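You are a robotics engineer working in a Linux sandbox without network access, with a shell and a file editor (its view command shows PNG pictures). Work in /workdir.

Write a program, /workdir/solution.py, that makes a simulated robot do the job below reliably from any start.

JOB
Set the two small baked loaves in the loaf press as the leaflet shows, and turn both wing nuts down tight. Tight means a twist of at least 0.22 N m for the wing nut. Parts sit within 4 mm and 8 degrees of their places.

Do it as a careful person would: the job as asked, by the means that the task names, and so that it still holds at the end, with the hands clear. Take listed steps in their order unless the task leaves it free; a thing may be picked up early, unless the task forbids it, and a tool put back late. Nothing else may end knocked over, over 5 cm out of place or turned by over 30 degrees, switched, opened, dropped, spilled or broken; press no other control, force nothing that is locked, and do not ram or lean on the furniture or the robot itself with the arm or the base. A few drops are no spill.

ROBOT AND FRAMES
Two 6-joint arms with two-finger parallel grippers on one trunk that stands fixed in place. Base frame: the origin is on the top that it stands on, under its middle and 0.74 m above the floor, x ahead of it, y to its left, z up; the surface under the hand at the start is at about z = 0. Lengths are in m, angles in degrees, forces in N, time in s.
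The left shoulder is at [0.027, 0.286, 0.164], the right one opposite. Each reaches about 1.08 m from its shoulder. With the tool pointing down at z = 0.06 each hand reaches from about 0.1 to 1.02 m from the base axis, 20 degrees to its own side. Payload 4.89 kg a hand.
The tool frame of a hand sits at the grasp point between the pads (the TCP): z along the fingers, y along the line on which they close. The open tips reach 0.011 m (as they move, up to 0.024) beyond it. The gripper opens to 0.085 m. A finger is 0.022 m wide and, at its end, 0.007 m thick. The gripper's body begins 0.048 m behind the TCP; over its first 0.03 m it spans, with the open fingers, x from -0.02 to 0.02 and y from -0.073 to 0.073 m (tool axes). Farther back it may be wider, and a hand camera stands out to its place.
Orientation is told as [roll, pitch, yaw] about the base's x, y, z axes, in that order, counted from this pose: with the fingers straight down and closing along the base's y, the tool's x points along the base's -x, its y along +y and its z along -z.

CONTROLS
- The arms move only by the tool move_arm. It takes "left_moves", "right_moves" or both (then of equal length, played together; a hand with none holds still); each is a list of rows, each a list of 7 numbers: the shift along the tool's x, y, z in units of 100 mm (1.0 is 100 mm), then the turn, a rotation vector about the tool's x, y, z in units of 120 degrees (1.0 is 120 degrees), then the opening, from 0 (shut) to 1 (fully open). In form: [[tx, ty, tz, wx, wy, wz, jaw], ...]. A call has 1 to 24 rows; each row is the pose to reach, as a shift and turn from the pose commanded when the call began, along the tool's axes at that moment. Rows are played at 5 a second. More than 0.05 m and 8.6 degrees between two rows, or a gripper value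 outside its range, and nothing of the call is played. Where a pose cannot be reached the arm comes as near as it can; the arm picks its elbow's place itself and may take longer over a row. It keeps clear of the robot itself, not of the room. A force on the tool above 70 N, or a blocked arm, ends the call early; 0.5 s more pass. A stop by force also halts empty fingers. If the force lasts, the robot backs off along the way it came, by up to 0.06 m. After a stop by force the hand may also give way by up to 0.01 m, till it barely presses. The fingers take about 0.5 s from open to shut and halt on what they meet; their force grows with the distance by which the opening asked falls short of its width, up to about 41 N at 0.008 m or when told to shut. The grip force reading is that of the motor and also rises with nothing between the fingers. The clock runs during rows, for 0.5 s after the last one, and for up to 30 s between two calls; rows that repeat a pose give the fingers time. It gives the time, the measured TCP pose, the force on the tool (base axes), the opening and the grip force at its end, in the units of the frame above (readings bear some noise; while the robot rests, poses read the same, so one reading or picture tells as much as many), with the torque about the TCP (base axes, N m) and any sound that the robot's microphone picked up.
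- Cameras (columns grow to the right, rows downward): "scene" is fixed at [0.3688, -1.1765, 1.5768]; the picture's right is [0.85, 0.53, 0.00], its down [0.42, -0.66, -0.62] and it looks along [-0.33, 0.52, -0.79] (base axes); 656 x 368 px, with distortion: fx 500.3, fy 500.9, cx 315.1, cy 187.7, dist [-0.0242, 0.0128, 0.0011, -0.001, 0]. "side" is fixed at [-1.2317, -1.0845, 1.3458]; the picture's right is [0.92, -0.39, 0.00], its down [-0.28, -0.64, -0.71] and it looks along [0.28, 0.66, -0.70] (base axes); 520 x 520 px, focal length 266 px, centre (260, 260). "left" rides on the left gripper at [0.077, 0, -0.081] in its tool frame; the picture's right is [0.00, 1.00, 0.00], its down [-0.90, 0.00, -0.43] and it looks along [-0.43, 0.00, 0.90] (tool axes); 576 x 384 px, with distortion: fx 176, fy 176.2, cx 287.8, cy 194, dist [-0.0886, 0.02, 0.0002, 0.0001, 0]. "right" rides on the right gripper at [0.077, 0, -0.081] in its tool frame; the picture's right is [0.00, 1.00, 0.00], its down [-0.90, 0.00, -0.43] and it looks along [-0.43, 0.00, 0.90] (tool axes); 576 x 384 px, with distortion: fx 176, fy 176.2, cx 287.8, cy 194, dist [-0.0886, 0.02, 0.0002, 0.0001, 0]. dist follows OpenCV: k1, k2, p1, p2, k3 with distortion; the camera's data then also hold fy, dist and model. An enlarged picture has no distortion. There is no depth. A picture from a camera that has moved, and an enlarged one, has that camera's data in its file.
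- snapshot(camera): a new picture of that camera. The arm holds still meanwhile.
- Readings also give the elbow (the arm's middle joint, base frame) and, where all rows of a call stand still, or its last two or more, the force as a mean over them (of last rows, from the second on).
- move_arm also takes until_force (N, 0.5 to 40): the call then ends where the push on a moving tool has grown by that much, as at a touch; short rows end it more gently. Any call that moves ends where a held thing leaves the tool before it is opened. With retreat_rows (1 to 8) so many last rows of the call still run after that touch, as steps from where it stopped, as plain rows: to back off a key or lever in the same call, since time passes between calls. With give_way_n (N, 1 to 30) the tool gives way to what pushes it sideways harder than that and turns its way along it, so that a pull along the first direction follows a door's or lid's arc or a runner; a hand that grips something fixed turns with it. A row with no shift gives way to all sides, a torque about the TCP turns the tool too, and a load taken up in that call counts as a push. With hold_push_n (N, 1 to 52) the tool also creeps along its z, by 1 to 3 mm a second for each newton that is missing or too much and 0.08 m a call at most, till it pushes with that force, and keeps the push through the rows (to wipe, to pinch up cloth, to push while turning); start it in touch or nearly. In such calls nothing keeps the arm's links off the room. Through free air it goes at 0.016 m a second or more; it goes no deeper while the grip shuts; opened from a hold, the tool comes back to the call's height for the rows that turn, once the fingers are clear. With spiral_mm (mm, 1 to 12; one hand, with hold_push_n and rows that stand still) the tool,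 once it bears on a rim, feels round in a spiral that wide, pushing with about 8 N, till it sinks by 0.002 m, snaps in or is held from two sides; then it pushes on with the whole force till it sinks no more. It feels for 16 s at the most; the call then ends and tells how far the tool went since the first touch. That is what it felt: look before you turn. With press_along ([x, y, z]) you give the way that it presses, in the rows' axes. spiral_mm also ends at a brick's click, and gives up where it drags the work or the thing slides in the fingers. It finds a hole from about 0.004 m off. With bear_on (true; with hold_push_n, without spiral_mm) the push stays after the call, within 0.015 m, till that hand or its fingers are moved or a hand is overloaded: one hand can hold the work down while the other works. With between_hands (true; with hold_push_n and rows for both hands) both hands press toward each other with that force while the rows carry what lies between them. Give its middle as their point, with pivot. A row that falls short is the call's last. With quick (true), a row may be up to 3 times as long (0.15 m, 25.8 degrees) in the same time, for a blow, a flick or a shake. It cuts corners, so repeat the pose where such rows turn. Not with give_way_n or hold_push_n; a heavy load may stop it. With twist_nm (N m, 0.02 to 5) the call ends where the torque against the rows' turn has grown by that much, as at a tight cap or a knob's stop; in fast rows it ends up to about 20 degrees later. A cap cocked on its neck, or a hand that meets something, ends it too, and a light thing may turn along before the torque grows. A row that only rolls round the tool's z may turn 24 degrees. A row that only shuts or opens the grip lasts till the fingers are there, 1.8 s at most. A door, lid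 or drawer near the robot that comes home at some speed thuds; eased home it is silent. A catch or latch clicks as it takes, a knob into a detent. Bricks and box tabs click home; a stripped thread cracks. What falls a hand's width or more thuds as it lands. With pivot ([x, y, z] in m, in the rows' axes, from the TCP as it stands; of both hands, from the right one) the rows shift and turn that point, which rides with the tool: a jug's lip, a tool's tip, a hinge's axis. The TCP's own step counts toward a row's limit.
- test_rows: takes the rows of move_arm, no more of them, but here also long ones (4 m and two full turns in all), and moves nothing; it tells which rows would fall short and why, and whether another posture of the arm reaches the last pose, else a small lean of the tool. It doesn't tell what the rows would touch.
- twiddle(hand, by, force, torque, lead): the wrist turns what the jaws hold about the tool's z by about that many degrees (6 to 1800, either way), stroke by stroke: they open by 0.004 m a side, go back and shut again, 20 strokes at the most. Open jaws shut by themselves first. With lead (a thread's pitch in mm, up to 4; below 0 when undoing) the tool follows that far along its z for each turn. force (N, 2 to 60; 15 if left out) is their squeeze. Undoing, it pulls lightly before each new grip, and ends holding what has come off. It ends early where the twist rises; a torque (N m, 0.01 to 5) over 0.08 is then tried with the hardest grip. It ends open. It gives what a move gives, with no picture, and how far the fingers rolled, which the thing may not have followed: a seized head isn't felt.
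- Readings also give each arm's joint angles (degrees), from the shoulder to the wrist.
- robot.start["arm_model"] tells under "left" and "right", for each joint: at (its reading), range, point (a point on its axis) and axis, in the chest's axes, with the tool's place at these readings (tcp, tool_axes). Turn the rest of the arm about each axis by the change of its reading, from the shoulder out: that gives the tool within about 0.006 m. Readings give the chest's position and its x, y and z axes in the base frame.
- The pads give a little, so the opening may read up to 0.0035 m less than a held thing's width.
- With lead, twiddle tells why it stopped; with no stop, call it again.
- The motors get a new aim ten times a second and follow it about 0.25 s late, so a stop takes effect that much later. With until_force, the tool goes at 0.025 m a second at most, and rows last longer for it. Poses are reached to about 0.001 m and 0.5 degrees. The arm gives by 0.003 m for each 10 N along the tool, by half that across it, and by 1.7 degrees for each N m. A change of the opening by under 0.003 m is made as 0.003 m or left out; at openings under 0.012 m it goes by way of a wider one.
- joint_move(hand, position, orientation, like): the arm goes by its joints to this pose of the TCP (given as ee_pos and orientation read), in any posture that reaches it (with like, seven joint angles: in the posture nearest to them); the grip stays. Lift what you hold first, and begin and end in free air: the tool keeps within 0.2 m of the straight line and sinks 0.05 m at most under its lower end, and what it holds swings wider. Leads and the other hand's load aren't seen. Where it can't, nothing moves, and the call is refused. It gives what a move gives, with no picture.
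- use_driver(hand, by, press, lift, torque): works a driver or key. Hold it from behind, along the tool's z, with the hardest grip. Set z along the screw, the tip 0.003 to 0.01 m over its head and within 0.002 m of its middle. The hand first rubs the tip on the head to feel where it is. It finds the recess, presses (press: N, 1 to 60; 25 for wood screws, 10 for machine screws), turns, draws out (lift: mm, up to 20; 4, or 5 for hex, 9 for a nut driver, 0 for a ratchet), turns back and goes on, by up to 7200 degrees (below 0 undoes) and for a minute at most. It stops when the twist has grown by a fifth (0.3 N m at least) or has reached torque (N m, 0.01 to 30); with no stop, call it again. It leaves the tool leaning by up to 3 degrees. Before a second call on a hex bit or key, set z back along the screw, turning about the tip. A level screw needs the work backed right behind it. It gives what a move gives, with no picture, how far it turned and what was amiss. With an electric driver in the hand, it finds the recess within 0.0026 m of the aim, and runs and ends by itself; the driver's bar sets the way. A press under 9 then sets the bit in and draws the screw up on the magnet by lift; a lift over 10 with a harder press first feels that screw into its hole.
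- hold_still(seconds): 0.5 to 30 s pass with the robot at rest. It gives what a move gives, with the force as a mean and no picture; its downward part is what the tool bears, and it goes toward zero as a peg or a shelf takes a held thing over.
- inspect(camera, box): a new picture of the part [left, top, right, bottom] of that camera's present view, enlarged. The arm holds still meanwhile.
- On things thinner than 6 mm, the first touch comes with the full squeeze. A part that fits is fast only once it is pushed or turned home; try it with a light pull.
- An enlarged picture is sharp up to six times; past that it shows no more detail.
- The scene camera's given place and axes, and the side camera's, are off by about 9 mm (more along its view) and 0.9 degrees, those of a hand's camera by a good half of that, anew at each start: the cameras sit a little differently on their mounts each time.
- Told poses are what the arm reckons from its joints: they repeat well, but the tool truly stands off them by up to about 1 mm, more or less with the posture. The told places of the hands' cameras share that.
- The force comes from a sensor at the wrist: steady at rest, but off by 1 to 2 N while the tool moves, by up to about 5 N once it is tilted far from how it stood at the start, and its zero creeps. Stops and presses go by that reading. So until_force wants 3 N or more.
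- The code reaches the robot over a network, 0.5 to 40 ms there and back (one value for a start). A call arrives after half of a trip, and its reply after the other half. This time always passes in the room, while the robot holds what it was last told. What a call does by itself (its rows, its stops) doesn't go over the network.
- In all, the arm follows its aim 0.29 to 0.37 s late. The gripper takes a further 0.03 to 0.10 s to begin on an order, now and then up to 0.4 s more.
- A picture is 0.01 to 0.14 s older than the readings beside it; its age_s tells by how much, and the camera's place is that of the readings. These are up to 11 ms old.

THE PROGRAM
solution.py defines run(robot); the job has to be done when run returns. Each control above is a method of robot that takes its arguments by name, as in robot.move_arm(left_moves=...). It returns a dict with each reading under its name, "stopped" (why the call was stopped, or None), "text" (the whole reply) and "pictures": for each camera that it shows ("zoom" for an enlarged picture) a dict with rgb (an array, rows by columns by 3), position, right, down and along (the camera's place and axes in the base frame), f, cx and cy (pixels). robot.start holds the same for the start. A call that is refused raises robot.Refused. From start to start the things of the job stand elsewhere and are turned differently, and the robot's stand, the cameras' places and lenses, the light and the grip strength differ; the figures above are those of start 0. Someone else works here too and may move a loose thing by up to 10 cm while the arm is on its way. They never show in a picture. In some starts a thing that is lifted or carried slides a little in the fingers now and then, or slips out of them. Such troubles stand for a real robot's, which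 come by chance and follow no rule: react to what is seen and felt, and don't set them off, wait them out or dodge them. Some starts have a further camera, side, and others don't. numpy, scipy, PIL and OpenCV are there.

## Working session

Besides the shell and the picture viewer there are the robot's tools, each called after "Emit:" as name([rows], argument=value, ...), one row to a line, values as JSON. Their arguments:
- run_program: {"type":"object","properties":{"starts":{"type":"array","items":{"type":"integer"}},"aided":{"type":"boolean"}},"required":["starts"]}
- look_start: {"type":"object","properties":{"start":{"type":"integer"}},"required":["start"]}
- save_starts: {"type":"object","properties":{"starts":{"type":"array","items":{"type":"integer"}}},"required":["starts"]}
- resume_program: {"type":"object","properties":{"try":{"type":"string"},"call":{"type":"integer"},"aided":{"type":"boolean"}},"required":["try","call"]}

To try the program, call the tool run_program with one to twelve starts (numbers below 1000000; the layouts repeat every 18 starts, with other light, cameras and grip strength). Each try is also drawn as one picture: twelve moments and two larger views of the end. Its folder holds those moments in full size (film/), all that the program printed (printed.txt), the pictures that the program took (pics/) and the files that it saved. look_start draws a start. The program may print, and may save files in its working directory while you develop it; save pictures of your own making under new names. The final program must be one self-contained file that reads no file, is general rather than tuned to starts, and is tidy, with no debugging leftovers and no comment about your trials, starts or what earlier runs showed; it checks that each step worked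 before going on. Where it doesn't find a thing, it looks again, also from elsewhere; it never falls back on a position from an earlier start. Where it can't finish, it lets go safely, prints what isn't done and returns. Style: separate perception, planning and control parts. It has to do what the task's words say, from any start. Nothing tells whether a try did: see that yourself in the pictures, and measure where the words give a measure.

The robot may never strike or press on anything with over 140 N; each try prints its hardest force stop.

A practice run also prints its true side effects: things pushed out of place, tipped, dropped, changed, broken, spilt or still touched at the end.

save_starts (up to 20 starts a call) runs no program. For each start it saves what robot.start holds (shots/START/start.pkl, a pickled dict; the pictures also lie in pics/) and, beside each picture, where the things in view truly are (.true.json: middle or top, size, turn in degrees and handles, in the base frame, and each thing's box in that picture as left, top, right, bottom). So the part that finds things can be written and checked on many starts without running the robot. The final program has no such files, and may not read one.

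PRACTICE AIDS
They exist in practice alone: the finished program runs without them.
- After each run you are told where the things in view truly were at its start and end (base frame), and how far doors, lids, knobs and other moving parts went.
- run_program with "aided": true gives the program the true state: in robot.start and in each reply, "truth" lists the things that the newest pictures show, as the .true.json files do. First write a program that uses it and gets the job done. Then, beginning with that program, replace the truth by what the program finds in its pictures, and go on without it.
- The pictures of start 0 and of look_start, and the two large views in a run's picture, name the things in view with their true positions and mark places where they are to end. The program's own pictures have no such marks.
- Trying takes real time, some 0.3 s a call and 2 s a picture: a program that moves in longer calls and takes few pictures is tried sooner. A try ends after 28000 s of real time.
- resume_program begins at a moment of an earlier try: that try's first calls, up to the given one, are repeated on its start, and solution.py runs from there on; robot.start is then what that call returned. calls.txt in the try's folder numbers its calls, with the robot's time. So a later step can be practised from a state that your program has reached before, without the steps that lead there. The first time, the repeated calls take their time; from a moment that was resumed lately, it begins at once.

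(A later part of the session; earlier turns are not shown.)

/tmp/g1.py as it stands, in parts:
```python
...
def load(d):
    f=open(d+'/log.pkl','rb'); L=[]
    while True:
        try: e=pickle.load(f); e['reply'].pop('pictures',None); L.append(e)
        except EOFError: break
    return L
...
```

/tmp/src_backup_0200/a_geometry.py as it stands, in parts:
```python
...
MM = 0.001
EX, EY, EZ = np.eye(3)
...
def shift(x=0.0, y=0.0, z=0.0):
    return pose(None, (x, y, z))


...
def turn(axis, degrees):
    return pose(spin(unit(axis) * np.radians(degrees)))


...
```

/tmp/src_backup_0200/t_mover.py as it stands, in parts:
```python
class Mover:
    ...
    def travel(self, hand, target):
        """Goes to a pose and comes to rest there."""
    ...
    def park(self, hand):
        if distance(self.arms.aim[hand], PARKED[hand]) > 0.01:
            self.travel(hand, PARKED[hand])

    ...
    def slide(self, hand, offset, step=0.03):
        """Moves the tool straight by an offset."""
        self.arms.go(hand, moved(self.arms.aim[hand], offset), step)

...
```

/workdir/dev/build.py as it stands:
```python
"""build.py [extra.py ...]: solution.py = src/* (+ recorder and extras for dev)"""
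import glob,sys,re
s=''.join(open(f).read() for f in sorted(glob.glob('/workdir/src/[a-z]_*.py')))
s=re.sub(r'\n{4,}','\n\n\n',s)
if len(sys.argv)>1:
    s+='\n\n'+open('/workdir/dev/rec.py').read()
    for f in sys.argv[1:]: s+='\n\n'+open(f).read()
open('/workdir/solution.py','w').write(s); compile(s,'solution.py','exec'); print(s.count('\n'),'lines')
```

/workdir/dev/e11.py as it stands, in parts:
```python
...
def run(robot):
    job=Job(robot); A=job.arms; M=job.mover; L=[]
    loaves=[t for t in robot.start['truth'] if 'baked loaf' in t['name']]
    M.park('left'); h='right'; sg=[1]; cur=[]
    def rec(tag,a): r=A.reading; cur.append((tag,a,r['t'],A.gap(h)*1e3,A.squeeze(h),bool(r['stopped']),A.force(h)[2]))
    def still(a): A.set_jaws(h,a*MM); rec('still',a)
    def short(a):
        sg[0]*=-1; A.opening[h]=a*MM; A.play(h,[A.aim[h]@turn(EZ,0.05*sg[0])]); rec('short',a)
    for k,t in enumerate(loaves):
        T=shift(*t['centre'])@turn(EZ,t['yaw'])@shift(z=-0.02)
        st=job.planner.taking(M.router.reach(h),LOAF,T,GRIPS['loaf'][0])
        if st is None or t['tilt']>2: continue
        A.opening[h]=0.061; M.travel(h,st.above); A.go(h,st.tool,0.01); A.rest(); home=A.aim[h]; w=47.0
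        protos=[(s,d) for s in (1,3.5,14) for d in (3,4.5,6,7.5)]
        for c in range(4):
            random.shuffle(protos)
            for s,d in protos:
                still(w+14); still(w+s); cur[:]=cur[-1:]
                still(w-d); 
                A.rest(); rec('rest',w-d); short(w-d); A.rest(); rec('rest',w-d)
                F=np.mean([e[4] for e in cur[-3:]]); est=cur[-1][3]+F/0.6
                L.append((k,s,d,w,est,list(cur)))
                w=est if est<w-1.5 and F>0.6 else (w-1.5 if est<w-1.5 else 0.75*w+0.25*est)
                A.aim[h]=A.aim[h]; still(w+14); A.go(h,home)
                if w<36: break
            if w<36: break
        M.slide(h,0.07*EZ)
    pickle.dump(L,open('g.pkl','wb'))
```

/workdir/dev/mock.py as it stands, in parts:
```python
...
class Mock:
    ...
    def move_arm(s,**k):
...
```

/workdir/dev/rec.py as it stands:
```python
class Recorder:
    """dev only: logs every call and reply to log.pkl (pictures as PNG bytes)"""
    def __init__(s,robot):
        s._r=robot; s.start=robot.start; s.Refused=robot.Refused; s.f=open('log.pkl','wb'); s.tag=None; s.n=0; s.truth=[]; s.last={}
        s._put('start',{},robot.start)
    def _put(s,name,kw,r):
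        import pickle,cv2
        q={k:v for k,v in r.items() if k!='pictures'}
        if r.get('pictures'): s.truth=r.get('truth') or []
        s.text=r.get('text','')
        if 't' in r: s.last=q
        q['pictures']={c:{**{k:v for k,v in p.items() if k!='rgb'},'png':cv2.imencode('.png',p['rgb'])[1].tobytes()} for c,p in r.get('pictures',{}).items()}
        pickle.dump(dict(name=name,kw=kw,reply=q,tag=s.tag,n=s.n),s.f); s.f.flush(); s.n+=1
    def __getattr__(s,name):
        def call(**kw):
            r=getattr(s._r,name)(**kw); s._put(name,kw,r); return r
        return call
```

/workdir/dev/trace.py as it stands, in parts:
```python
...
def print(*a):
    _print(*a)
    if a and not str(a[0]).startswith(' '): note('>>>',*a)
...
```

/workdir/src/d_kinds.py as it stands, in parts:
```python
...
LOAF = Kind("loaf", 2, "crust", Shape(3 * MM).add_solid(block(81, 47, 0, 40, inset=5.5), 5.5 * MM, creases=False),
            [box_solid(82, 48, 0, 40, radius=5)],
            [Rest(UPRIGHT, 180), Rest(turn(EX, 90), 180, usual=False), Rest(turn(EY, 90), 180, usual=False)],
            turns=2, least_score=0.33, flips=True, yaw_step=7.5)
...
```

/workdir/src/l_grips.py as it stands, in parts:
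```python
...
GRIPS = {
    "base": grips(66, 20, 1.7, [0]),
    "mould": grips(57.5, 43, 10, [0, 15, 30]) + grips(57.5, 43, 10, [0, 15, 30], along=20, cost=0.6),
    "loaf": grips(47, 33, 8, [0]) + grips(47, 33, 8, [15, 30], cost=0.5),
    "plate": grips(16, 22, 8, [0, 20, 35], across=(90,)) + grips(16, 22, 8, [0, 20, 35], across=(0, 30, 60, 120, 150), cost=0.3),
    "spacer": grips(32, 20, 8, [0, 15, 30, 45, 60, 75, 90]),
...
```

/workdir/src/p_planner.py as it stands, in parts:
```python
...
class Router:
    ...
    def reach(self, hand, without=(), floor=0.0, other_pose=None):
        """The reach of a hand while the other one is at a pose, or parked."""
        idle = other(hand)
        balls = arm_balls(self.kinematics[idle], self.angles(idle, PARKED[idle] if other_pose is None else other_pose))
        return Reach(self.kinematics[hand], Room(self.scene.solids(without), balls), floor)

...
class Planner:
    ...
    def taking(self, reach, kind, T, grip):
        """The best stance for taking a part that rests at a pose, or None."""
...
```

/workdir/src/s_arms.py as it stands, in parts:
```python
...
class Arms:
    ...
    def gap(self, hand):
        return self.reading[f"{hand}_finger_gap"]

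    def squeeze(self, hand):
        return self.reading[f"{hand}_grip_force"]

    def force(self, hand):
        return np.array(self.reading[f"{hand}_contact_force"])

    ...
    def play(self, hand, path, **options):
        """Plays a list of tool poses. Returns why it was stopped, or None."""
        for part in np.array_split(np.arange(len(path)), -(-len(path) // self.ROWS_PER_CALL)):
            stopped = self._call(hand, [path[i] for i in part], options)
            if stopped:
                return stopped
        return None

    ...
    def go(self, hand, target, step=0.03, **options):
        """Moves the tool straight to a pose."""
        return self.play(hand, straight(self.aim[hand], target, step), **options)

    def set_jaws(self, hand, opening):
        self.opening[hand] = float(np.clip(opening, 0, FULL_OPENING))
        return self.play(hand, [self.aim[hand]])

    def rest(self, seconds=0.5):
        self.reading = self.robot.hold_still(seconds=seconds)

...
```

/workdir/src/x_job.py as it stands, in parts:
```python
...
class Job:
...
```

Emit:
run_program(starts=[66,60,65,36], aided=true)

```text
start 66: the program ran to its end; ended at 790 s after 784 calls; force stops 0; side effects: pr loaf0 broken; pr loaf1 broken; picture: runs/020_start66/film.png
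truly, at the start (base frame, m): press base middle [0.192, -0.024, 0.078], turned 75.0 degrees; press bar middle [0.397, 0.045, 0.019], turned -90.0 degrees; press mould middle [0.494, 0.353, 0.039], turned -128.0 degrees; small baked loaf middle [0.416, -0.207, 0.032], turned -179.0 degrees; pressing plate middle [0.473, -0.11, 0.027], turned -90.0 degrees; wooden spacer middle [0.225, 0.335, 0.027], turned -25.0 degrees; black washer middle [0.47, 0.185, 0.022], turned -90.0 degrees; press mould middle [0.362, 0.272, 0.039], turned -55.0 degrees; small baked loaf middle [0.291, -0.282, 0.032], turned -67.0 degrees; pressing plate middle [0.531, -0.259, 0.024], turned -177.0 degrees; wooden spacer middle [0.249, 0.188, 0.027], turned 133.0 degrees; black washer middle [0.47, 0.13, 0.022], turned -90.0 degrees; wing nut middle [0.489, 0.083, 0.021], turned 8.0 degrees; wing nut middle [0.492, 0.025, 0.021], turned 49.0 degrees; loaf press leaflet middle [0.625, 0.045, 0.133], turned -90.0 degrees; green board middle [0.365, 0.045, 0.013], turned -90.0 degrees
truly, at the end (base frame, m): press base middle [0.191, -0.023, 0.077], turned 75.0 degrees; press bar middle [0.397, 0.045, 0.019], turned -90.0 degrees; press mould middle [0.494, 0.353, 0.039], turned -128.0 degrees; small baked loaf middle [0.411, -0.207, 0.032], turned -179.0 degrees; pressing plate middle [0.473, -0.11, 0.027], turned -90.0 degrees; wooden spacer middle [0.225, 0.335, 0.027], turned -25.0 degrees; black washer middle [0.47, 0.185, 0.022], turned -90.0 degrees; press mould middle [0.362, 0.272, 0.039], turned -55.0 degrees; small baked loaf middle [0.291, -0.281, 0.032], turned -67.0 degrees; pressing plate middle [0.535, -0.258, 0.024], turned -179.0 degrees; wooden spacer middle [0.249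, 0.188, 0.027], turned 133.0 degrees; black washer middle [0.47, 0.13, 0.022], turned -90.0 degrees; wing nut middle [0.487, 0.082, 0.02], turned 8.0 degrees; wing nut middle [0.49, 0.023, 0.02], turned 49.0 degrees; green board middle [0.365, 0.045, 0.013], turned -90.0 degrees

start 60: the program ran to its end; ended at 450 s after 456 calls; force stops 0; side effects: pr loaf0 broken; pr loaf1 broken; picture: runs/020_start60/film.png
truly, at the start (base frame, m): press base middle [0.295, 0.045, 0.08], turned -90.0 degrees; press bar middle [0.397, 0.045, 0.019], turned -90.0 degrees; press mould middle [0.47, 0.332, 0.039], turned 147.0 degrees; small baked loaf middle [0.38, -0.195, 0.032], turned -87.0 degrees; pressing plate middle [0.473, -0.11, 0.027], turned -90.0 degrees; wooden spacer middle [0.191, 0.239, 0.02], turned 174.0 degrees; black washer middle [0.47, 0.185, 0.022], turned -90.0 degrees; press mould middle [0.34, 0.332, 0.039], turned 142.0 degrees; small baked loaf middle [0.241, -0.162, 0.032], turned -149.0 degrees; pressing plate middle [0.541, -0.252, 0.023], turned -40.0 degrees; wooden spacer middle [0.172, 0.323, 0.015], turned -92.0 degrees; black washer middle [0.47, 0.13, 0.022], turned -90.0 degrees; wing nut middle [0.458, 0.045, 0.02], turned 28.0 degrees; wing nut middle [0.336, 0.244, 0.02], turned 164.0 degrees; loaf press leaflet middle [0.625, 0.045, 0.133], turned -90.0 degrees; green board middle [0.365, 0.045, 0.013], turned -90.0 degrees
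truly, at the end (base frame, m): press base middle [0.295, 0.045, 0.08], turned -90.0 degrees; press bar middle [0.397, 0.045, 0.019], turned -90.0 degrees; press mould middle [0.47, 0.332, 0.039], turned 148.0 degrees; small baked loaf middle [0.38, -0.196, 0.032], turned -87.0 degrees; pressing plate middle [0.473, -0.11, 0.027], turned -90.0 degrees; wooden spacer middle [0.19, 0.239, 0.02], turned 173.0 degrees; black washer middle [0.47, 0.185, 0.022], turned -90.0 degrees; press mould middle [0.34, 0.332, 0.039], turned 142.0 degrees; small baked loaf middle [0.239, -0.164, 0.032], turned -149.0 degrees; pressing plate middle [0.543, -0.252, 0.023], turned -40.0 degrees; wooden spacer middle [0.172, 0.323, 0.015], turned -92.0 degrees; black washer middle [0.47, 0.13, 0.022], turned -90.0 degrees; wing nut middle [0.458, 0.045, 0.02], turned 28.0 degrees; wing nut middle [0.336, 0.244, 0.02], turned 164.0 degrees; green board middle [0.365, 0.045, 0.013], turned -90.0 degrees; loaf press leaflet middle [0.625, 0.045, 0.133], turned -90.0 degrees

start 65: the program ran to its end; ended at 788 s after 783 calls; force stops 0; side effects: pr loaf0 broken; pr loaf1 broken; picture: runs/020_start65/film.png
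truly, at the start (base frame, m): press base middle [0.245, 0.095, 0.08], turned -90.0 degrees; press bar middle [0.347, 0.095, 0.019], turned -90.0 degrees; press mould middle [0.426, 0.385, 0.039], turned -143.0 degrees; small baked loaf middle [0.334, -0.179, 0.032], turned 59.0 degrees; pressing plate middle [0.423, -0.06, 0.027], turned -90.0 degrees; wooden spacer middle [0.192, 0.277, 0.027], turned -43.0 degrees; black washer middle [0.42, 0.235, 0.022], turned -90.0 degrees; press mould middle [0.301, 0.377, 0.039], turned -71.0 degrees; small baked loaf middle [0.246, -0.111, 0.032], turned 74.0 degrees; pressing plate middle [0.454, -0.199, 0.027], turned 104.0 degrees; wooden spacer middle [0.187, 0.382, 0.027], turned -30.0 degrees; black washer middle [0.42, 0.18, 0.022], turned -90.0 degrees; wing nut middle [0.405, 0.015, 0.021], turned 30.0 degrees; wing nut middle [0.358, 0.286, 0.021], turned -114.0 degrees; loaf press leaflet middle [0.578, 0.101, 0.133], turned -89.0 degrees
truly, at the end (base frame, m): press base middle [0.245, 0.095, 0.08], turned -90.0 degrees; press bar middle [0.347, 0.095, 0.019], turned -90.0 degrees; press mould middle [0.426, 0.385, 0.039], turned -143.0 degrees; small baked loaf middle [0.332, -0.182, 0.032], turned 59.0 degrees; pressing plate middle [0.423, -0.06, 0.027], turned -90.0 degrees; wooden spacer middle [0.192, 0.277, 0.027], turned -43.0 degrees; black washer middle [0.42, 0.235, 0.022], turned -90.0 degrees; press mould middle [0.301, 0.377, 0.039], turned -70.0 degrees; small baked loaf middle [0.245, -0.114, 0.032], turned 74.0 degrees; pressing plate middle [0.454, -0.199, 0.027], turned 104.0 degrees; wooden spacer middle [0.187, 0.382, 0.027], turned -30.0 degrees; black washer middle [0.42, 0.18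, 0.022], turned -90.0 degrees; wing nut middle [0.403, 0.014, 0.02], turned 30.0 degrees; wing nut middle [0.357, 0.283, 0.02], turned -114.0 degrees; green board middle [0.315, 0.095, 0.013], turned -90.0 degrees; loaf press leaflet middle [0.578, 0.101, 0.133], turned -89.0 degrees

start 36: the program ran to its end; ended at 254 s after 239 calls; force stops 0; side effects: pr loaf0 broken; picture: runs/020_start36/film.png
truly, at the start (base frame, m): press base middle [0.202, 0.012, 0.078], turned -99.0 degrees; press bar middle [0.397, 0.045, 0.019], turned -90.0 degrees; press mould middle [0.463, 0.392, 0.038], turned -85.0 degrees; small baked loaf middle [0.38, -0.195, 0.032], turned -87.0 degrees; pressing plate middle [0.461, -0.141, 0.027], turned -105.0 degrees; wooden spacer middle [0.215, 0.211, 0.027], turned 89.0 degrees; black washer middle [0.47, 0.185, 0.022], turned -90.0 degrees; press mould middle [0.401, 0.278, 0.039], turned 159.0 degrees; small baked loaf middle [0.272, -0.256, 0.032], turned 41.0 degrees; pressing plate middle [0.441, -0.301, 0.025], turned -53.0 degrees; wooden spacer middle [0.237, 0.354, 0.027], turned 123.0 degrees; black washer middle [0.47, 0.13, 0.022], turned -90.0 degrees; wing nut middle [0.47, 0.065, 0.023], turned -90.0 degrees; wing nut middle [0.439, 0.044, 0.02], turned -88.0 degrees; loaf press leaflet middle [0.626, 0.037, 0.133], turned -90.0 degrees; green board middle [0.365, 0.045, 0.013], turned -90.0 degrees
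truly, at the end (base frame, m): press base middle [0.202, 0.012, 0.078], turned -99.0 degrees; press bar middle [0.397, 0.045, 0.019], turned -90.0 degrees; press mould middle [0.463, 0.393, 0.038], turned -85.0 degrees; small baked loaf middle [0.38, -0.196, 0.032], turned -87.0 degrees; pressing plate middle [0.461, -0.141, 0.027], turned -105.0 degrees; wooden spacer middle [0.215, 0.211, 0.027], turned 89.0 degrees; black washer middle [0.47, 0.185, 0.022], turned -90.0 degrees; press mould middle [0.401, 0.278, 0.039], turned 160.0 degrees; small baked loaf middle [0.297, -0.189, 0.032], turned 51.0 degrees; pressing plate middle [0.441, -0.302, 0.025], turned -53.0 degrees; wooden spacer middle [0.237, 0.354, 0.027], turned 123.0 degrees; black washer middle [0.47, 0.13, 0.022], turned -90.0 degrees; wing nut middle [0.47, 0.065, 0.023], turned -90.0 degrees; wing nut middle [0.439, 0.044, 0.02], turned -88.0 degrees; green board middle [0.365, 0.045, 0.013], turned -90.0 degrees
```

```bash
cd /workdir && cat > /tmp/g5.py <<'E'
import pickle,sys,glob,collections,numpy as np
S=collections.defaultdict(list); k=0
for d in sorted(glob.glob(f'runs/{sys.argv[1]}*')):
    L=pickle.load(open(f'{d}/g.pkl','rb'))
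    for i,(lo,s,dd,w,est,c) in enumerate(L):
        ev=any(e[5] for e in c[1:]); F=np.mean([e[4] for e in c[-3:]])
        if F<0.4 and not ev: continue
        S[s,dd].append((ev,w-est,F))
        if ev or w-est>2:
            k+=1
            if k<50: print(d[-2:],lo,i,f"s{s} d{dd} w{w:.1f} ask{w-dd:.1f} est{est:.1f}",' '.join(f"{e[3]:.1f}/{e[4]:.1f}{'!' if e[5] else ''}({e[2]-p[2]:.1f})" for p,e in zip(c,c[1:])))
for key in sorted(S):
    a=np.array(S[key]); print(key,'n',len(a),'events',int(a[:,0].sum()),'dents',int((a[:,1]>1.8).sum()),'F',np.median(a[:,2]).round(1))
E
python3 /tmp/g5.py 020
```

```text
36 0 0 s14 d6 w47.0 ask41.0 est43.4 41.3/0.5!(1.6) 41.3/1.0(1.0) 41.3/1.5(0.8) 41.3/1.2(1.1)
36 0 1 s3.5 d4.5 w43.4 ask38.9 est42.4 40.0/1.1!(1.5) 46.7/3.4(1.0) 37.8/3.0(0.9) 37.8/1.8(1.0)
36 0 3 s1 d3 w43.1 ask40.1 est40.9 40.0/0.5(1.5) 40.0/0.5(1.0) 40.0/0.6(0.9) 40.0/0.6(1.0)
36 0 4 s3.5 d6 w41.6 ask35.6 est37.9 37.1/0.6!(1.5) 35.8/0.8(1.0) 36.5/1.0(0.9) 36.5/0.8(1.0)
36 0 8 s1 d6 w38.9 ask32.9 est36.6 33.3/2.0!(1.6) 33.3/2.0(1.0) 33.3/2.3(0.9) 33.3/1.7(1.0)
36 0 18 s14 d4.5 w36.9 ask32.4 est41.9 33.9/1.4!(1.5) 32.3/12.5(1.0) 33.3/1.6!(0.8) 33.3/1.4(1.0)
36 0 19 s1 d6 w38.2 ask32.2 est34.7 32.3/1.8(1.0) 32.3/1.4(1.0) 32.3/1.2(0.9) 32.3/1.8(1.0)
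60 0 2 s1 d6 w47.3 ask41.3 est46.6 42.9/0.6!(1.4) 41.9/5.8(1.0) 40.3/2.4(0.8) 40.6/2.6(1.0)
60 0 3 s14 d6 w47.1 ask41.1 est43.4 39.0/0.2(1.1) 41.3/1.2(1.0) 41.3/0.7!(0.5) 41.3/1.8(1.0)
60 0 5 s3.5 d3 w43.6 ask40.6 est41.9 41.3/0.8!(1.4) 40.6/1.0(1.0) 40.6/0.3(0.8) 40.6/1.1(1.0)
60 0 17 s14 d6 w43.5 ask37.5 est40.7 38.4/1.0!(1.5) 38.1/1.6(1.1) 38.1/1.8(0.8) 38.1/1.2(1.0)
60 0 23 s3.5 d6 w41.5 ask35.5 est38.8 36.5/2.2!(1.4) 36.5/1.7(1.0) 36.5/0.9(0.8) 36.5/1.5(1.0)
60 0 27 s14 d7.5 w39.7 ask32.2 est37.0 34.9/0.5!(1.6) 31.7/2.9(1.0) 32.0/3.4(0.8) 31.7/3.2(1.0)
60 0 33 s3.5 d6 w36.7 ask30.7 est36.3 30.1/5.1!(1.5) 29.4/4.3(1.0) 29.4/4.0(0.8) 29.4/4.1(1.0)
60 1 38 s14 d4.5 w47.2 ask42.7 est44.3 43.5/0.4!(1.5) 43.2/0.9(1.0) 43.2/0.2(0.8) 43.2/0.8(1.0)
60 1 39 s1 d4.5 w44.3 ask39.8 est44.3 40.3/5.2!(1.1) 39.7/2.5(1.0) 39.7/2.8(0.8) 39.7/3.0(1.0)
60 1 42 s1 d6 w45.1 ask39.1 est42.2 40.3/1.3!(1.4) 40.0/1.0(1.1) 40.0/1.7(0.7) 40.0/1.3(1.1)
60 1 46 s14 d3 w42.5 ask39.5 est41.5 40.3/1.1!(1.8) 40.3/0.8(1.0) 40.3/0.6(0.8) 40.3/0.8(1.0)
60 1 51 s1 d7.5 w42.2 ask34.7 est38.8 36.8/0.9!(1.5) 34.6/2.5(1.0) 34.6/2.4(0.8) 34.6/2.6(1.0)
60 1 54 s14 d7.5 w39.1 ask31.6 est35.2 32.6/1.1!(1.7) 41.3/1.8(1.0) 31.4/2.6(0.8) 31.4/2.5(1.0)
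65 0 14 s3.5 d6 w47.3 ask41.3 est44.5 42.4/3.9!(1.7) 42.0/1.8(1.0) 41.6/2.1(1.7) 41.6/1.4(1.0)
65 0 29 s14 d4.5 w45.9 ask41.4 est44.0 43.6/1.4!(1.7) 41.2/1.6(1.0) 41.2/1.9(1.7) 41.2/1.6(1.0)
65 0 33 s1 d4.5 w44.8 ask40.3 est42.8 41.6/1.5!(1.5) 41.2/1.1(1.1) 41.2/1.2(0.8) 41.2/0.5(1.0)
65 0 34 s1 d6 w42.8 ask36.8 est40.2 32.0/14.3(1.4) 37.6/1.7(1.0) 37.6/2.0!(0.5) 37.6/1.0(1.0)
65 0 35 s3.5 d3 w40.2 ask37.2 est39.8 38.4/0.9!(1.7) 38.0/0.9(1.0) 38.0/0.9(0.8) 38.0/1.5(1.0)
65 1 51 s3.5 d4.5 w47.4 ask42.9 est46.4 44.4/2.6!(1.8) 43.2/2.0(1.0) 43.2/1.9(0.9) 43.2/1.8(1.0)
65 1 63 s14 d3 w47.6 ask44.6 est46.8 45.2/0.8!(1.6) 45.2/0.9(1.0) 45.2/0.8(0.8) 45.2/1.1(1.0)
65 1 68 s1 d6 w47.3 ask41.3 est45.9 42.8/1.0!(1.8) 42.8/4.2(1.0) 42.0/1.5(0.9) 42.0/1.3(1.0)
65 1 69 s1 d3 w46.9 ask43.9 est44.9 44.4/1.1(1.5) 44.0/0.5(1.0) 44.4/0.8(0.8) 44.0/0.3(1.0)
65 1 76 s1 d6 w45.0 ask39.0 est41.1 39.2/9.3(1.0) 39.2/0.1(1.0) 40.0/1.2!(0.5) 39.6/1.4(1.0)
65 1 83 s1 d3 w42.2 ask39.2 est41.3 40.4/1.0!(1.8) 40.0/0.7(1.0) 40.0/0.7(0.8) 40.0/1.0(1.1)
65 1 94 s14 d6 w42.4 ask36.4 est42.0 37.6/6.4!(1.6) 36.4/3.5(1.0) 36.4/3.0(0.9) 36.4/3.5(1.0)
66 0 2 s1 d4.5 w47.1 ask42.6 est44.4 44.9/1.1!(1.6) 52.0/0.0(1.0) 42.3/1.8(1.4) 42.3/1.9(1.1)
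66 0 13 s14 d6 w46.5 ask40.5 est45.6 42.1/2.1!(1.7) 42.3/3.9(1.0) 41.6/2.0(0.8) 41.6/1.3(1.0)
66 0 18 s3.5 d3 w45.5 ask42.5 est43.9 43.2/0.9(1.3) 42.8/0.9(1.0) 42.8/0.5!(0.5) 42.8/0.5(1.0)
66 0 23 s14 d3 w45.2 ask42.2 est44.7 43.9/0.3!(1.8) 41.6/1.8(1.1) 41.6/1.9(0.8) 41.6/1.8(1.0)
66 0 24 s1 d7.5 w45.1 ask37.6 est42.0 41.6/0.9!(1.8) 45.3/0.0(1.0) 38.9/3.1(0.8) 38.9/2.5(1.0)
66 0 25 s1 d4.5 w42.0 ask37.5 est43.3 40.0/1.3!(1.5) 38.0/3.4(1.0) 38.0/2.5(0.8) 38.0/3.6(1.0)
66 0 26 s3.5 d6 w42.3 ask36.3 est41.7 38.0/4.5!(1.6) 36.8/2.6(1.0) 36.8/3.4(0.8) 36.8/2.8(1.0)
66 0 28 s1 d6 w42.2 ask36.2 est41.3 36.8/2.7!(1.9) 36.8/2.7(1.0) 36.8/2.5(0.9) 36.8/2.9(1.0)
66 0 33 s1 d3 w41.8 ask38.8 est41.2 39.1/0.7!(1.6) 39.1/1.7(1.0) 39.1/1.6(0.8) 39.1/0.4(1.0)
66 0 34 s14 d6 w41.7 ask35.7 est41.4 38.4/5.9!(1.9) 36.8/2.6(1.0) 36.8/3.0(0.8) 36.8/2.7(1.0)
66 0 35 s14 d7.5 w41.6 ask34.1 est41.1 36.1/3.1!(2.1) 35.7/3.5(1.0) 35.7/3.2(0.9) 35.7/3.1(1.0)
66 0 39 s1 d7.5 w41.3 ask33.8 est41.4 35.7/3.9!(2.0) 35.7/3.5(1.0) 35.7/3.2(0.8) 35.7/3.6(1.1)
66 0 42 s14 d4.5 w41.2 ask36.7 est40.2 37.5/0.8!(1.5) 37.5/2.0(1.0) 37.5/1.0(0.9) 37.5/1.8(1.0)
66 0 46 s3.5 d4.5 w41.2 ask36.7 est40.3 38.4/2.6!(1.6) 36.3/2.4(1.0) 36.3/2.1(0.8) 36.3/2.7(1.0)
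66 1 61 s3.5 d6 w47.3 ask41.3 est44.5 38.9/0.1(1.6) 42.1/1.9(1.0) 42.3/1.7!(0.8) 42.1/0.7(1.0)
66 1 63 s1 d6 w44.8 ask38.8 est42.9 40.0/3.0!(1.7) 39.6/2.2(1.0) 39.6/2.1(0.8) 39.6/1.7(1.1)
66 1 65 s14 d6 w43.0 ask37.0 est42.7 36.8/15.7(1.0) 37.5/4.1(1.0) 38.9/3.8!(0.9) 37.5/1.5(1.1)
(1, 3) n 22 events 2 dents 2 F 1.4
(1, 4.5) n 22 events 5 dents 2 F 2.3
(1, 6) n 22 events 9 dents 6 F 2.7
(1, 7.5) n 23 events 4 dents 2 F 4.0
(3.5, 3) n 21 events 3 dents 0 F 1.6
(3.5, 4.5) n 22 events 4 dents 0 F 2.2
(3.5, 6) n 22 events 7 dents 4 F 3.0
(3.5, 7.5) n 22 events 0 dents 0 F 4.3
(14, 3) n 22 events 3 dents 0 F 1.4
(14, 4.5) n 22 events 4 dents 3 F 2.2
(14, 6) n 23 events 7 dents 3 F 3.0
(14, 7.5) n 23 events 3 dents 2 F 4.2
```

```bash
cd /workdir && python3 - <<'E'
s=open('dev/e11.py').read()
s=s.replace("protos=[(s,d) for s in (1,3.5,14) for d in (3,4.5,6,7.5)]","protos=[('still',7.5),('still',9),('still',10.5),('relax',6),('relax',7.5),('relax',9),('short',9),('ramp',8)]")
s=s.replace("for c in range(4):","for c in range(7):")
s=s.replace("""still(w+14); still(w+s); cur[:]=cur[-1:]
                still(w-d); 
                A.rest(); rec('rest',w-d); short(w-d); A.rest(); rec('rest',w-d)""","""still(w+3.5); cur[:]=cur[-1:]; a=w-d
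                if s=='still': still(a)
                if s=='short': short(a)
                if s in('relax','ramp'):
                    js=[a,a+1.3,a+1.3] if s=='relax' else list(np.linspace(w+3.5,a,5)[1:])
                    A.reading=robot.move_arm(right_moves=[[0,0,0,0,0,0.0005*(i%2==0)*(i<len(js)-1),j/85] for i,j in enumerate(js)]); a=js[-1]; A.opening[h]=a*MM; rec(s,a)
                A.rest(); rec('rest',a); short(a); A.rest(); rec('rest',a)""")
open('dev/e11.py','w').write(s)
E
python3 dev/build.py dev/e11.py
```

```text
2419 lines
```

Emit:
run_program(starts=[66,60,65,64], aided=true)

```text
start 66: the program ran to its end; ended at 860 s after 800 calls; force stops 0; side effects: pr loaf0 broken; pr loaf1 broken; picture: runs/021_start66/film.png
truly, at the start (base frame, m): press base middle [0.192, -0.024, 0.078], turned 75.0 degrees; press bar middle [0.397, 0.045, 0.019], turned -90.0 degrees; press mould middle [0.494, 0.353, 0.039], turned -128.0 degrees; small baked loaf middle [0.416, -0.207, 0.032], turned -179.0 degrees; pressing plate middle [0.473, -0.11, 0.027], turned -90.0 degrees; wooden spacer middle [0.225, 0.335, 0.027], turned -25.0 degrees; black washer middle [0.47, 0.185, 0.022], turned -90.0 degrees; press mould middle [0.362, 0.272, 0.039], turned -55.0 degrees; small baked loaf middle [0.291, -0.282, 0.032], turned -67.0 degrees; pressing plate middle [0.531, -0.259, 0.024], turned -177.0 degrees; wooden spacer middle [0.249, 0.188, 0.027], turned 133.0 degrees; black washer middle [0.47, 0.13, 0.022], turned -90.0 degrees; wing nut middle [0.489, 0.083, 0.021], turned 8.0 degrees; wing nut middle [0.492, 0.025, 0.021], turned 49.0 degrees; loaf press leaflet middle [0.625, 0.045, 0.133], turned -90.0 degrees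; green board middle [0.365, 0.045, 0.013], turned -90.0 degrees
truly, at the end (base frame, m): press base middle [0.191, -0.023, 0.076], turned 75.0 degrees; press bar middle [0.397, 0.045, 0.019], turned -90.0 degrees; press mould middle [0.494, 0.353, 0.039], turned -128.0 degrees; small baked loaf middle [0.411, -0.207, 0.032], turned -179.0 degrees; pressing plate middle [0.474, -0.11, 0.027], turned -90.0 degrees; wooden spacer middle [0.225, 0.335, 0.027], turned -25.0 degrees; black washer middle [0.47, 0.185, 0.022], turned -90.0 degrees; press mould middle [0.362, 0.272, 0.039], turned -55.0 degrees; small baked loaf middle [0.291, -0.28, 0.032], turned -67.0 degrees; pressing plate middle [0.536, -0.258, 0.023], turned -180.0 degrees; wooden spacer middle [0.249, 0.188, 0.027], turned 133.0 degrees; black washer middle [0.47, 0.13, 0.022], turned -90.0 degrees; wing nut middle [0.487, 0.082, 0.02], turned 8.0 degrees; wing nut middle [0.491, 0.023, 0.02], turned 48.0 degrees; green board middle [0.365, 0.045, 0.013], turned -90.0 degrees

start 60: the program ran to its end; ended at 393 s after 373 calls; force stops 0; side effects: pr loaf0 broken; pr loaf1 broken; picture: runs/021_start60/film.png
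truly, at the start (base frame, m): press base middle [0.295, 0.045, 0.08], turned -90.0 degrees; press bar middle [0.397, 0.045, 0.019], turned -90.0 degrees; press mould middle [0.47, 0.332, 0.039], turned 147.0 degrees; small baked loaf middle [0.38, -0.195, 0.032], turned -87.0 degrees; pressing plate middle [0.473, -0.11, 0.027], turned -90.0 degrees; wooden spacer middle [0.191, 0.239, 0.02], turned 174.0 degrees; black washer middle [0.47, 0.185, 0.022], turned -90.0 degrees; press mould middle [0.34, 0.332, 0.039], turned 142.0 degrees; small baked loaf middle [0.241, -0.162, 0.032], turned -149.0 degrees; pressing plate middle [0.541, -0.252, 0.023], turned -40.0 degrees; wooden spacer middle [0.172, 0.323, 0.015], turned -92.0 degrees; black washer middle [0.47, 0.13, 0.022], turned -90.0 degrees; wing nut middle [0.458, 0.045, 0.02], turned 28.0 degrees; wing nut middle [0.336, 0.244, 0.02], turned 164.0 degrees; loaf press leaflet middle [0.625, 0.045, 0.133], turned -90.0 degrees; green board middle [0.365, 0.045, 0.013], turned -90.0 degrees
truly, at the end (base frame, m): press base middle [0.295, 0.045, 0.08], turned -90.0 degrees; press bar middle [0.397, 0.045, 0.019], turned -90.0 degrees; press mould middle [0.47, 0.332, 0.039], turned 148.0 degrees; small baked loaf middle [0.38, -0.195, 0.032], turned -87.0 degrees; pressing plate middle [0.473, -0.11, 0.027], turned -90.0 degrees; wooden spacer middle [0.19, 0.239, 0.02], turned 173.0 degrees; black washer middle [0.47, 0.185, 0.022], turned -90.0 degrees; press mould middle [0.34, 0.332, 0.039], turned 142.0 degrees; small baked loaf middle [0.239, -0.163, 0.032], turned -149.0 degrees; pressing plate middle [0.543, -0.252, 0.023], turned -40.0 degrees; wooden spacer middle [0.172, 0.323, 0.015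], turned -92.0 degrees; black washer middle [0.47, 0.13, 0.022], turned -90.0 degrees; wing nut middle [0.458, 0.045, 0.02], turned 28.0 degrees; wing nut middle [0.336, 0.244, 0.02], turned 164.0 degrees; green board middle [0.365, 0.045, 0.013], turned -90.0 degrees; loaf press leaflet middle [0.625, 0.045, 0.133], turned -90.0 degrees

start 65: the program ran to its end; ended at 621 s after 582 calls; force stops 0; side effects: pr loaf0 broken; pr loaf1 broken; picture: runs/021_start65/film.png
truly, at the start (base frame, m): press base middle [0.245, 0.095, 0.08], turned -90.0 degrees; press bar middle [0.347, 0.095, 0.019], turned -90.0 degrees; press mould middle [0.426, 0.385, 0.039], turned -143.0 degrees; small baked loaf middle [0.334, -0.179, 0.032], turned 59.0 degrees; pressing plate middle [0.423, -0.06, 0.027], turned -90.0 degrees; wooden spacer middle [0.192, 0.277, 0.027], turned -43.0 degrees; black washer middle [0.42, 0.235, 0.022], turned -90.0 degrees; press mould middle [0.301, 0.377, 0.039], turned -71.0 degrees; small baked loaf middle [0.246, -0.111, 0.032], turned 74.0 degrees; pressing plate middle [0.454, -0.199, 0.027], turned 104.0 degrees; wooden spacer middle [0.187, 0.382, 0.027], turned -30.0 degrees; black washer middle [0.42, 0.18, 0.022], turned -90.0 degrees; wing nut middle [0.405, 0.015, 0.021], turned 30.0 degrees; wing nut middle [0.358, 0.286, 0.021], turned -114.0 degrees; loaf press leaflet middle [0.578, 0.101, 0.133], turned -89.0 degrees
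truly, at the end (base frame, m): press base middle [0.245, 0.095, 0.08], turned -90.0 degrees; press bar middle [0.347, 0.095, 0.019], turned -90.0 degrees; press mould middle [0.426, 0.385, 0.039], turned -143.0 degrees; small baked loaf middle [0.332, -0.181, 0.032], turned 59.0 degrees; pressing plate middle [0.423, -0.06, 0.027], turned -90.0 degrees; wooden spacer middle [0.192, 0.277, 0.027], turned -43.0 degrees; black washer middle [0.42, 0.235, 0.022], turned -90.0 degrees; press mould middle [0.301, 0.377, 0.039], turned -70.0 degrees; small baked loaf middle [0.246, -0.112, 0.032], turned 74.0 degrees; pressing plate middle [0.454, -0.199, 0.027], turned 104.0 degrees; wooden spacer middle [0.187, 0.382, 0.027], turned -30.0 degrees; black washer middle [0.42, 0.18, 0.022], turned -90.0 degrees; wing nut middle [0.403, 0.014, 0.02], turned 30.0 degrees; wing nut middle [0.357, 0.283, 0.02], turned -114.0 degrees; green board middle [0.315, 0.095, 0.013], turned -90.0 degrees; loaf press leaflet middle [0.578, 0.101, 0.133], turned -89.0 degrees

start 64: the program ran to its end; ended at 888 s after 799 calls; force stops 0; side effects: pr loaf1 broken; picture: runs/021_start64/film.png
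truly, at the start (base frame, m): press base middle [0.295, 0.045, 0.08], turned -90.0 degrees; press bar middle [0.397, 0.045, 0.019], turned -90.0 degrees; press mould middle [0.505, 0.373, 0.039], turned 114.0 degrees; small baked loaf middle [0.373, -0.257, 0.032], turned 84.0 degrees; pressing plate middle [0.473, -0.11, 0.027], turned -90.0 degrees; wooden spacer middle [0.212, 0.367, 0.027], turned 84.0 degrees; black washer middle [0.47, 0.185, 0.022], turned -90.0 degrees; press mould middle [0.366, 0.316, 0.039], turned -139.0 degrees; small baked loaf middle [0.214, -0.165, 0.032], turned -63.0 degrees; pressing plate middle [0.498, -0.246, 0.027], turned -128.0 degrees; wooden spacer middle [0.233, 0.308, 0.027], turned 159.0 degrees; black washer middle [0.47, 0.13, 0.022], turned -90.0 degrees; wing nut middle [0.459, 0.047, 0.021], turned 163.0 degrees; wing nut middle [0.454, -0.011, 0.021], turned -168.0 degrees; loaf press leaflet middle [0.625, 0.045, 0.133], turned -90.0 degrees; green board middle [0.365, 0.045, 0.013], turned -90.0 degrees
truly, at the end (base frame, m): press base middle [0.295, 0.045, 0.08], turned -90.0 degrees; press bar middle [0.397, 0.045, 0.019], turned -90.0 degrees; press mould middle [0.505, 0.373, 0.039], turned 114.0 degrees; small baked loaf middle [0.373, -0.258, 0.032], turned 84.0 degrees; pressing plate middle [0.473, -0.11, 0.027], turned -90.0 degrees; wooden spacer middle [0.212, 0.367, 0.027], turned 84.0 degrees; black washer middle [0.47, 0.185, 0.022], turned -90.0 degrees; press mould middle [0.366, 0.316, 0.039], turned -139.0 degrees; small baked loaf middle [0.215, -0.167, 0.032], turned -63.0 degrees; pressing plate middle [0.498, -0.246, 0.027], turned -128.0 degrees; wooden spacer middle [0.233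, 0.308, 0.027], turned 159.0 degrees; black washer middle [0.47, 0.13, 0.022], turned -90.0 degrees; wing nut middle [0.456, 0.048, 0.02], turned 163.0 degrees; wing nut middle [0.452, -0.011, 0.02], turned -168.0 degrees; green board middle [0.365, 0.045, 0.013], turned -90.0 degrees
```

```bash
cd /workdir && sed -i 's/if k<50: print/if k<42 and w>42: print/' /tmp/g5.py && python3 /tmp/g5.py 021; python3 - <<'E'
import pickle,glob
for d in sorted(glob.glob('/workdir/runs/021*')):
    L=pickle.load(open(d+'/g.pkl','rb'))
    for lo in (0,1): print(d[-2:],lo,' '.join(f"{e[4]:.0f}{'!' if any(c[5] for c in e[5][1:]) else ''}" for e in L if e[0]==lo))
E
```

```text
60 0 7 sramp d8 w46.8 ask38.8 est41.1 41.3/0.5!(1.7) 39.0/0.6(1.0) 39.0/1.4(0.8) 39.0/1.8(1.0)
60 0 15 sstill d9 w43.2 ask34.2 est36.8 35.8/0.8!(2.0) 34.9/0.1(1.0) 35.2/1.3(0.8) 35.2/1.4(1.0)
60 1 30 sramp d8 w47.7 ask39.7 est43.1 40.3/1.5!(1.6) 40.3/1.7(1.1) 40.3/1.6(0.8) 40.3/1.7(1.0)
60 1 31 sstill d9 w43.1 ask34.1 est37.5 35.2/0.6!(2.2) 35.2/1.1(1.0) 35.2/1.3(0.8) 35.2/1.8(1.0)
64 0 5 srelax d7.5 w47.7 ask40.2 est44.9 43.7/0.3(2.1) 42.3/1.6(1.0) 42.3/1.0(1.0) 42.3/2.1(1.0)
64 1 69 srelax d7.5 w48.0 ask40.5 est44.3 42.7/1.1(2.2) 42.7/1.1(1.0) 42.7/1.0(1.0) 42.7/0.7(1.0)
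64 1 72 sramp d8 w45.1 ask37.1 est42.3 38.5/1.7!(2.5) 38.1/2.4(1.0) 38.1/2.3(0.9) 38.1/2.8(1.0)
64 1 88 srelax d6 w44.2 ask38.2 est41.8 42.0/0.8(2.0) 39.9/0.2(1.0) 40.3/1.7(0.9) 39.9/1.6(1.0)
64 1 107 srelax d7.5 w43.9 ask36.4 est41.8 38.5/1.7(2.0) 38.5/2.0(1.0) 38.5/1.8(0.9) 38.5/2.2(1.0)
65 0 10 sramp d8 w48.7 ask40.7 est43.2 42.4/8.1!(1.9) 41.6/1.4(1.0) 41.6/0.4(0.9) 41.6/1.1(1.0)
65 0 21 sramp d8 w45.4 ask37.4 est42.7 38.8/1.5!(1.8) 39.2/4.3(1.0) 38.4/1.8(0.8) 38.4/1.6(1.0)
65 0 24 sramp d8 w42.2 ask34.2 est38.8 35.6/3.4!(2.0) 35.2/2.2(1.0) 35.2/2.1(0.8) 35.2/2.2(1.0)
65 1 51 srelax d6 w48.5 ask42.5 est46.5 44.0/1.6(1.2) 44.0/1.3(1.0) 44.0/1.9(0.8) 44.0/1.3(1.0)
65 1 54 srelax d9 w47.1 ask38.1 est42.9 40.0/2.1(1.9) 39.6/2.1(1.0) 39.6/1.6(0.8) 39.6/2.2(1.0)
65 1 57 sramp d8 w44.8 ask36.8 est40.4 38.0/1.1!(1.9) 38.0/1.6(1.0) 38.0/1.4(0.8) 38.0/1.3(1.0)
65 1 62 srelax d7.5 w42.6 ask35.1 est40.5 36.8/2.2(1.3) 36.8/2.0(1.0) 36.8/2.5(0.8) 36.8/2.2(1.0)
66 0 2 sramp d8 w47.8 ask39.8 est43.4 41.2/0.9!(2.2) 41.6/1.6(1.0) 40.7/1.2(0.8) 40.7/2.0(1.0)
66 0 25 srelax d9 w43.0 ask34.0 est40.7 36.8/3.1(1.8) 36.3/2.8(1.1) 36.8/2.5(0.8) 36.3/2.7(1.0)
66 1 63 sramp d8 w47.3 ask39.3 est43.3 40.7/3.9!(1.7) 40.0/2.1(1.1) 40.0/2.0(0.8) 40.0/1.8(1.0)
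66 1 88 sramp d8 w43.9 ask35.9 est40.1 33.6/14.7(1.4) 36.8/2.2(1.1) 36.8/1.9(0.8) 36.8/1.9(1.0)
66 1 91 srelax d7.5 w42.1 ask34.6 est38.6 37.3/1.2(2.2) 36.8/1.4(1.0) 36.8/0.6(0.8) 36.8/1.2(1.0)
('ramp', 8) n 45 events 15 dents 14 F 4.0
('relax', 6) n 43 events 0 dents 5 F 1.9
('relax', 7.5) n 44 events 0 dents 9 F 2.7
('relax', 9) n 44 events 0 dents 3 F 3.5
('short', 9) n 45 events 0 dents 1 F 5.0
('still', 7.5) n 45 events 0 dents 3 F 3.6
('still', 9) n 45 events 3 dents 3 F 4.8
('still', 10.5) n 44 events 0 dents 0 F 7.1
60 0 52 47 46 48 51 48 47 41! 43 50 42 44 44 45 42 37! 43 47 39 43 42 40 38 35
60 1 51 47 48 47 47 48 43! 38! 42 40 39 43 39 43 39 44 39 39 39 44 39 38 47 43 37 43 35!
64 0 48 46 47 47 50 45 46 46 44 47 49 44 45 44 46 45 45 45 45 46 45 47 46 44 45 46 45 45 44 45 45 47 45 45 45 46 45 47 46 44 45 44 46 44 45 46 45 46 45 44 46 44 47 45 45 45
64 1 49 48 48 48 48 47 49 48 48 48 48 49 47 44 46 46 42! 46 43 43 47 44 44 43 43 43 44 43 44 44 43 46 42 46 43 44 46 44 43 44 44 45 43 44 44 43 46 43 46 43 44 42 44 42 42 43
65 0 49 47 48 47 51 49 47 50 49 51 43! 48 45 44 45 45 46 45 45 48 44 43! 42 42 39! 39 42 43 43 39 43 40 41 35!
65 1 48 51 47 48 48 48 47 50 48 48 49 47 47 48 50 48 49 46 48 48 43 47 48 40! 43 41 43 46 41 39! 41 41 40 38 39 38 38 40! 44 40 38 36 37 39 37 41 36
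66 0 49 48 43! 44 46 44 48 44 44 46 48 44 46 44 42 42 42 42 42 41 42 44 42 42 45 41 41 44 40 42 41! 41 43 39 41 42 40 41 41 39 39 47 40 42 40 40 40 40 41 39 39 42 44 39 41 38!
66 1 45 47 45 48 48 46 50 43! 47 45 44 44 44 43 43 44 43 44 42 45 45 43 42 47 43 43 42 43 44 47 44 44 40 47 43 39 39 44 41 41 40 41 42 38! 46 40 38 39 38 41 42 38 40 43 38 39
```

```bash
cd /workdir && python3 - <<'E'
import pickle,glob,numpy as np,collections
P=[]
H=collections.Counter()
for b in ('020','021'):
  for d in sorted(glob.glob(f'/workdir/runs/{b}*')):
    L=pickle.load(open(d+'/g.pkl','rb'))
    for lo in (0,1):
        fresh=True
        for e in L:
            if e[0]!=lo: continue
            c=e[5]; ev=any(x[5] for x in c[1:]); dt=c[1][2]-c[0][2]
            F=np.mean([x[4] for x in c[-3:]]); g=c[-1][3]; a=e[3]-e[2]
            if not ev and e[1] not in ('relax',): H[round((g-a)*4)/4]+=1
            if ev or (e[1]=='relax' and dt>1.7): 
                if e[4]<45.8: fresh=False
                continue
            if fresh and e[1]!='relax': P.append((a,g,F,c[1][4],d[-2:],e[1]))
P.sort()
for lo in np.arange(35,45,1.0):
    q=np.array([p[:4] for p in P if lo<=p[0]<lo+1])
    if len(q): print(f"ask {lo}-{lo+1} n{len(q)} err {np.percentile(q[:,1]-q[:,0],[0,50,100]).round(1)} F {np.percentile(q[:,2],[0,50,100]).round(1)} F0 {np.percentile(q[:,3],[0,50,100]).round(1)}")
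print(sorted(H.items()))
for p in P[:22]: print(np.round(p[:4],1),p[4:],end='; ')
E
```

```text
ask 36.0-37.0 n5 err [0.  1.9 2.3] F [0.1 7.5 7.9] F0 [0.  7.1 7.7]
ask 37.0-38.0 n12 err [0.9 1.7 2.8] F [3.3 4.9 7.4] F0 [3.  5.2 7.6]
ask 38.0-39.0 n13 err [-0.1  1.5  2.3] F [0.  5.  7.8] F0 [0.  5.  7.3]
ask 39.0-40.0 n25 err [0.2 1.5 2.3] F [0.  4.  5.4] F0 [0.1 4.1 5.6]
ask 40.0-41.0 n7 err [-0.4  1.   1.3] F [1.7 3.4 5.2] F0 [1.9 3.8 5.2]
ask 41.0-42.0 n16 err [-0.7  1.   1.4] F [2.5 3.  4.7] F0 [2.1 3.1 4.6]
ask 42.0-43.0 n12 err [-0.3  0.5  1.1] F [0.1 2.3 2.7] F0 [0.2 2.4 2.6]
ask 43.0-44.0 n2 err [0.1 0.3 0.6] F [0.5 1.3 2. ] F0 [1.1 1.6 2. ]
ask 44.0-45.0 n12 err [-2.4  0.4  0.7] F [0.9 1.6 3.2] F0 [0.7 2.  3. ]
[(-2.25, 1), (-1.25, 1), (-1.0, 5), (-0.75, 6), (-0.5, 10), (-0.25, 19), (0.0, 18), (0.25, 20), (0.5, 26), (0.75, 35), (1.0, 44), (1.25, 57), (1.5, 55), (1.75, 48), (2.0, 29), (2.25, 24), (2.5, 19), (2.75, 10), (3.0, 3)]
[30.5 30.4  0.1  0. ] ('36', 1); [33.5 33.6  0.1  0. ] ('36', 14); [36.5 36.5  0.1  0. ] ('36', 1); [36.5 38.4  7.7  7.7] ('60', 'still'); [36.5 38.4  7.9  7.5] ('60', 'still'); [36.5 38.8  6.5  6.7] ('64', 'still'); [36.7 38.8  7.5  7.1] ('65', 'still'); [37.  38.8  7.4  7.6] ('65', 'still'); [37.1 39.9  5.4  5.7] ('64', 'still'); [37.2 38.8  7.   7.2] ('65', 'still'); [37.5 39.9  5.5  5.8] ('64', 'still'); [37.5 39.2  7.   6.4] ('65', 'still'); [37.5 39.2  4.   4.3] ('65', 1); [37.8 38.8  4.2  4.7] ('65', 14); [37.8 39.6  6.4  6.5] ('65', 'short'); [37.9 39.9  4.3  4.7] ('64', 'still'); [37.9 38.8  3.6  3.7] ('65', 14); [37.9 40.3  4.3  4.6] ('64', 'short'); [37.9 39.2  3.3  3. ] ('65', 3.5); [38.  38.4  0.   0. ] ('36', 14); [38.  38.4  0.   0.1] ('36', 3.5); [38.  38.4  0.1  0. ] ('36', 3.5); 
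```

```bash
cd /workdir && cat > dev/e11.py <<'E'
import pickle,time,random
def run(robot):
    job=Job(robot); A=job.arms; M=job.mover; L=[]
    loaves=[t for t in robot.start['truth'] if 'baked loaf' in t['name']]
    M.park('left'); h='right'; sg=[1]; cur=[]
    def rec(tag,a): r=A.reading; cur.append((tag,a,r['t'],A.gap(h)*1e3,A.squeeze(h),bool(r['stopped']),A.force(h)[2]))
    def still(a): A.set_jaws(h,a*MM); rec('still',a)
    def short(a):
        sg[0]*=-1; A.opening[h]=a*MM; A.play(h,[A.aim[h]@turn(EZ,0.05*sg[0])]); rec('short',a)
    for k,t in enumerate(loaves):
        T=shift(*t['centre'])@turn(EZ,t['yaw'])@shift(z=-0.02)
        st=job.planner.taking(M.router.reach(h),LOAF,T,GRIPS['loaf'][0])
        if st is None or t['tilt']>2: continue
        A.opening[h]=0.061; M.travel(h,st.above); A.go(h,st.tool,0.01); A.rest(); home=A.aim[h]; a=37.5
        for c in range(30):
            still(56); A.go(h,home); still(50.6); cur[:]=cur[-1:]
            (short if k else still)(a)
            M.slide(h,0.006*EZ); rec('up',a); A.rest(); rec('rest',a); A.go(h,home); rec('down',a)
            L.append((k,list(cur)))
        still(60); M.slide(h,0.07*EZ)
    pickle.dump(L,open('g.pkl','wb'))
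E
python3 dev/build.py dev/e11.py; cat > /tmp/g6.py <<'E'
import pickle,glob,sys,numpy as np
for d in sorted(glob.glob(f'/workdir/runs/{sys.argv[1]}*')):
    L=pickle.load(open(d+'/g.pkl','rb'))
    for lo in (0,1):
        C=[c for k,c in L if k==lo]
        if C: print(d[-2:],lo,f"gap {np.median([c[1][3] for c in C]):.1f} dt {np.median([c[1][2]-c[0][2] for c in C]):.1f} W {np.median([c[3][6]-c[0][6] for c in C]):.1f}|",' '.join(f"{np.mean([e[4] for e in c[1:]]):.1f}{'!' if any(e[5] for e in c[1:]) else ''}" for c in C))
E
```

```text
2407 lines
```

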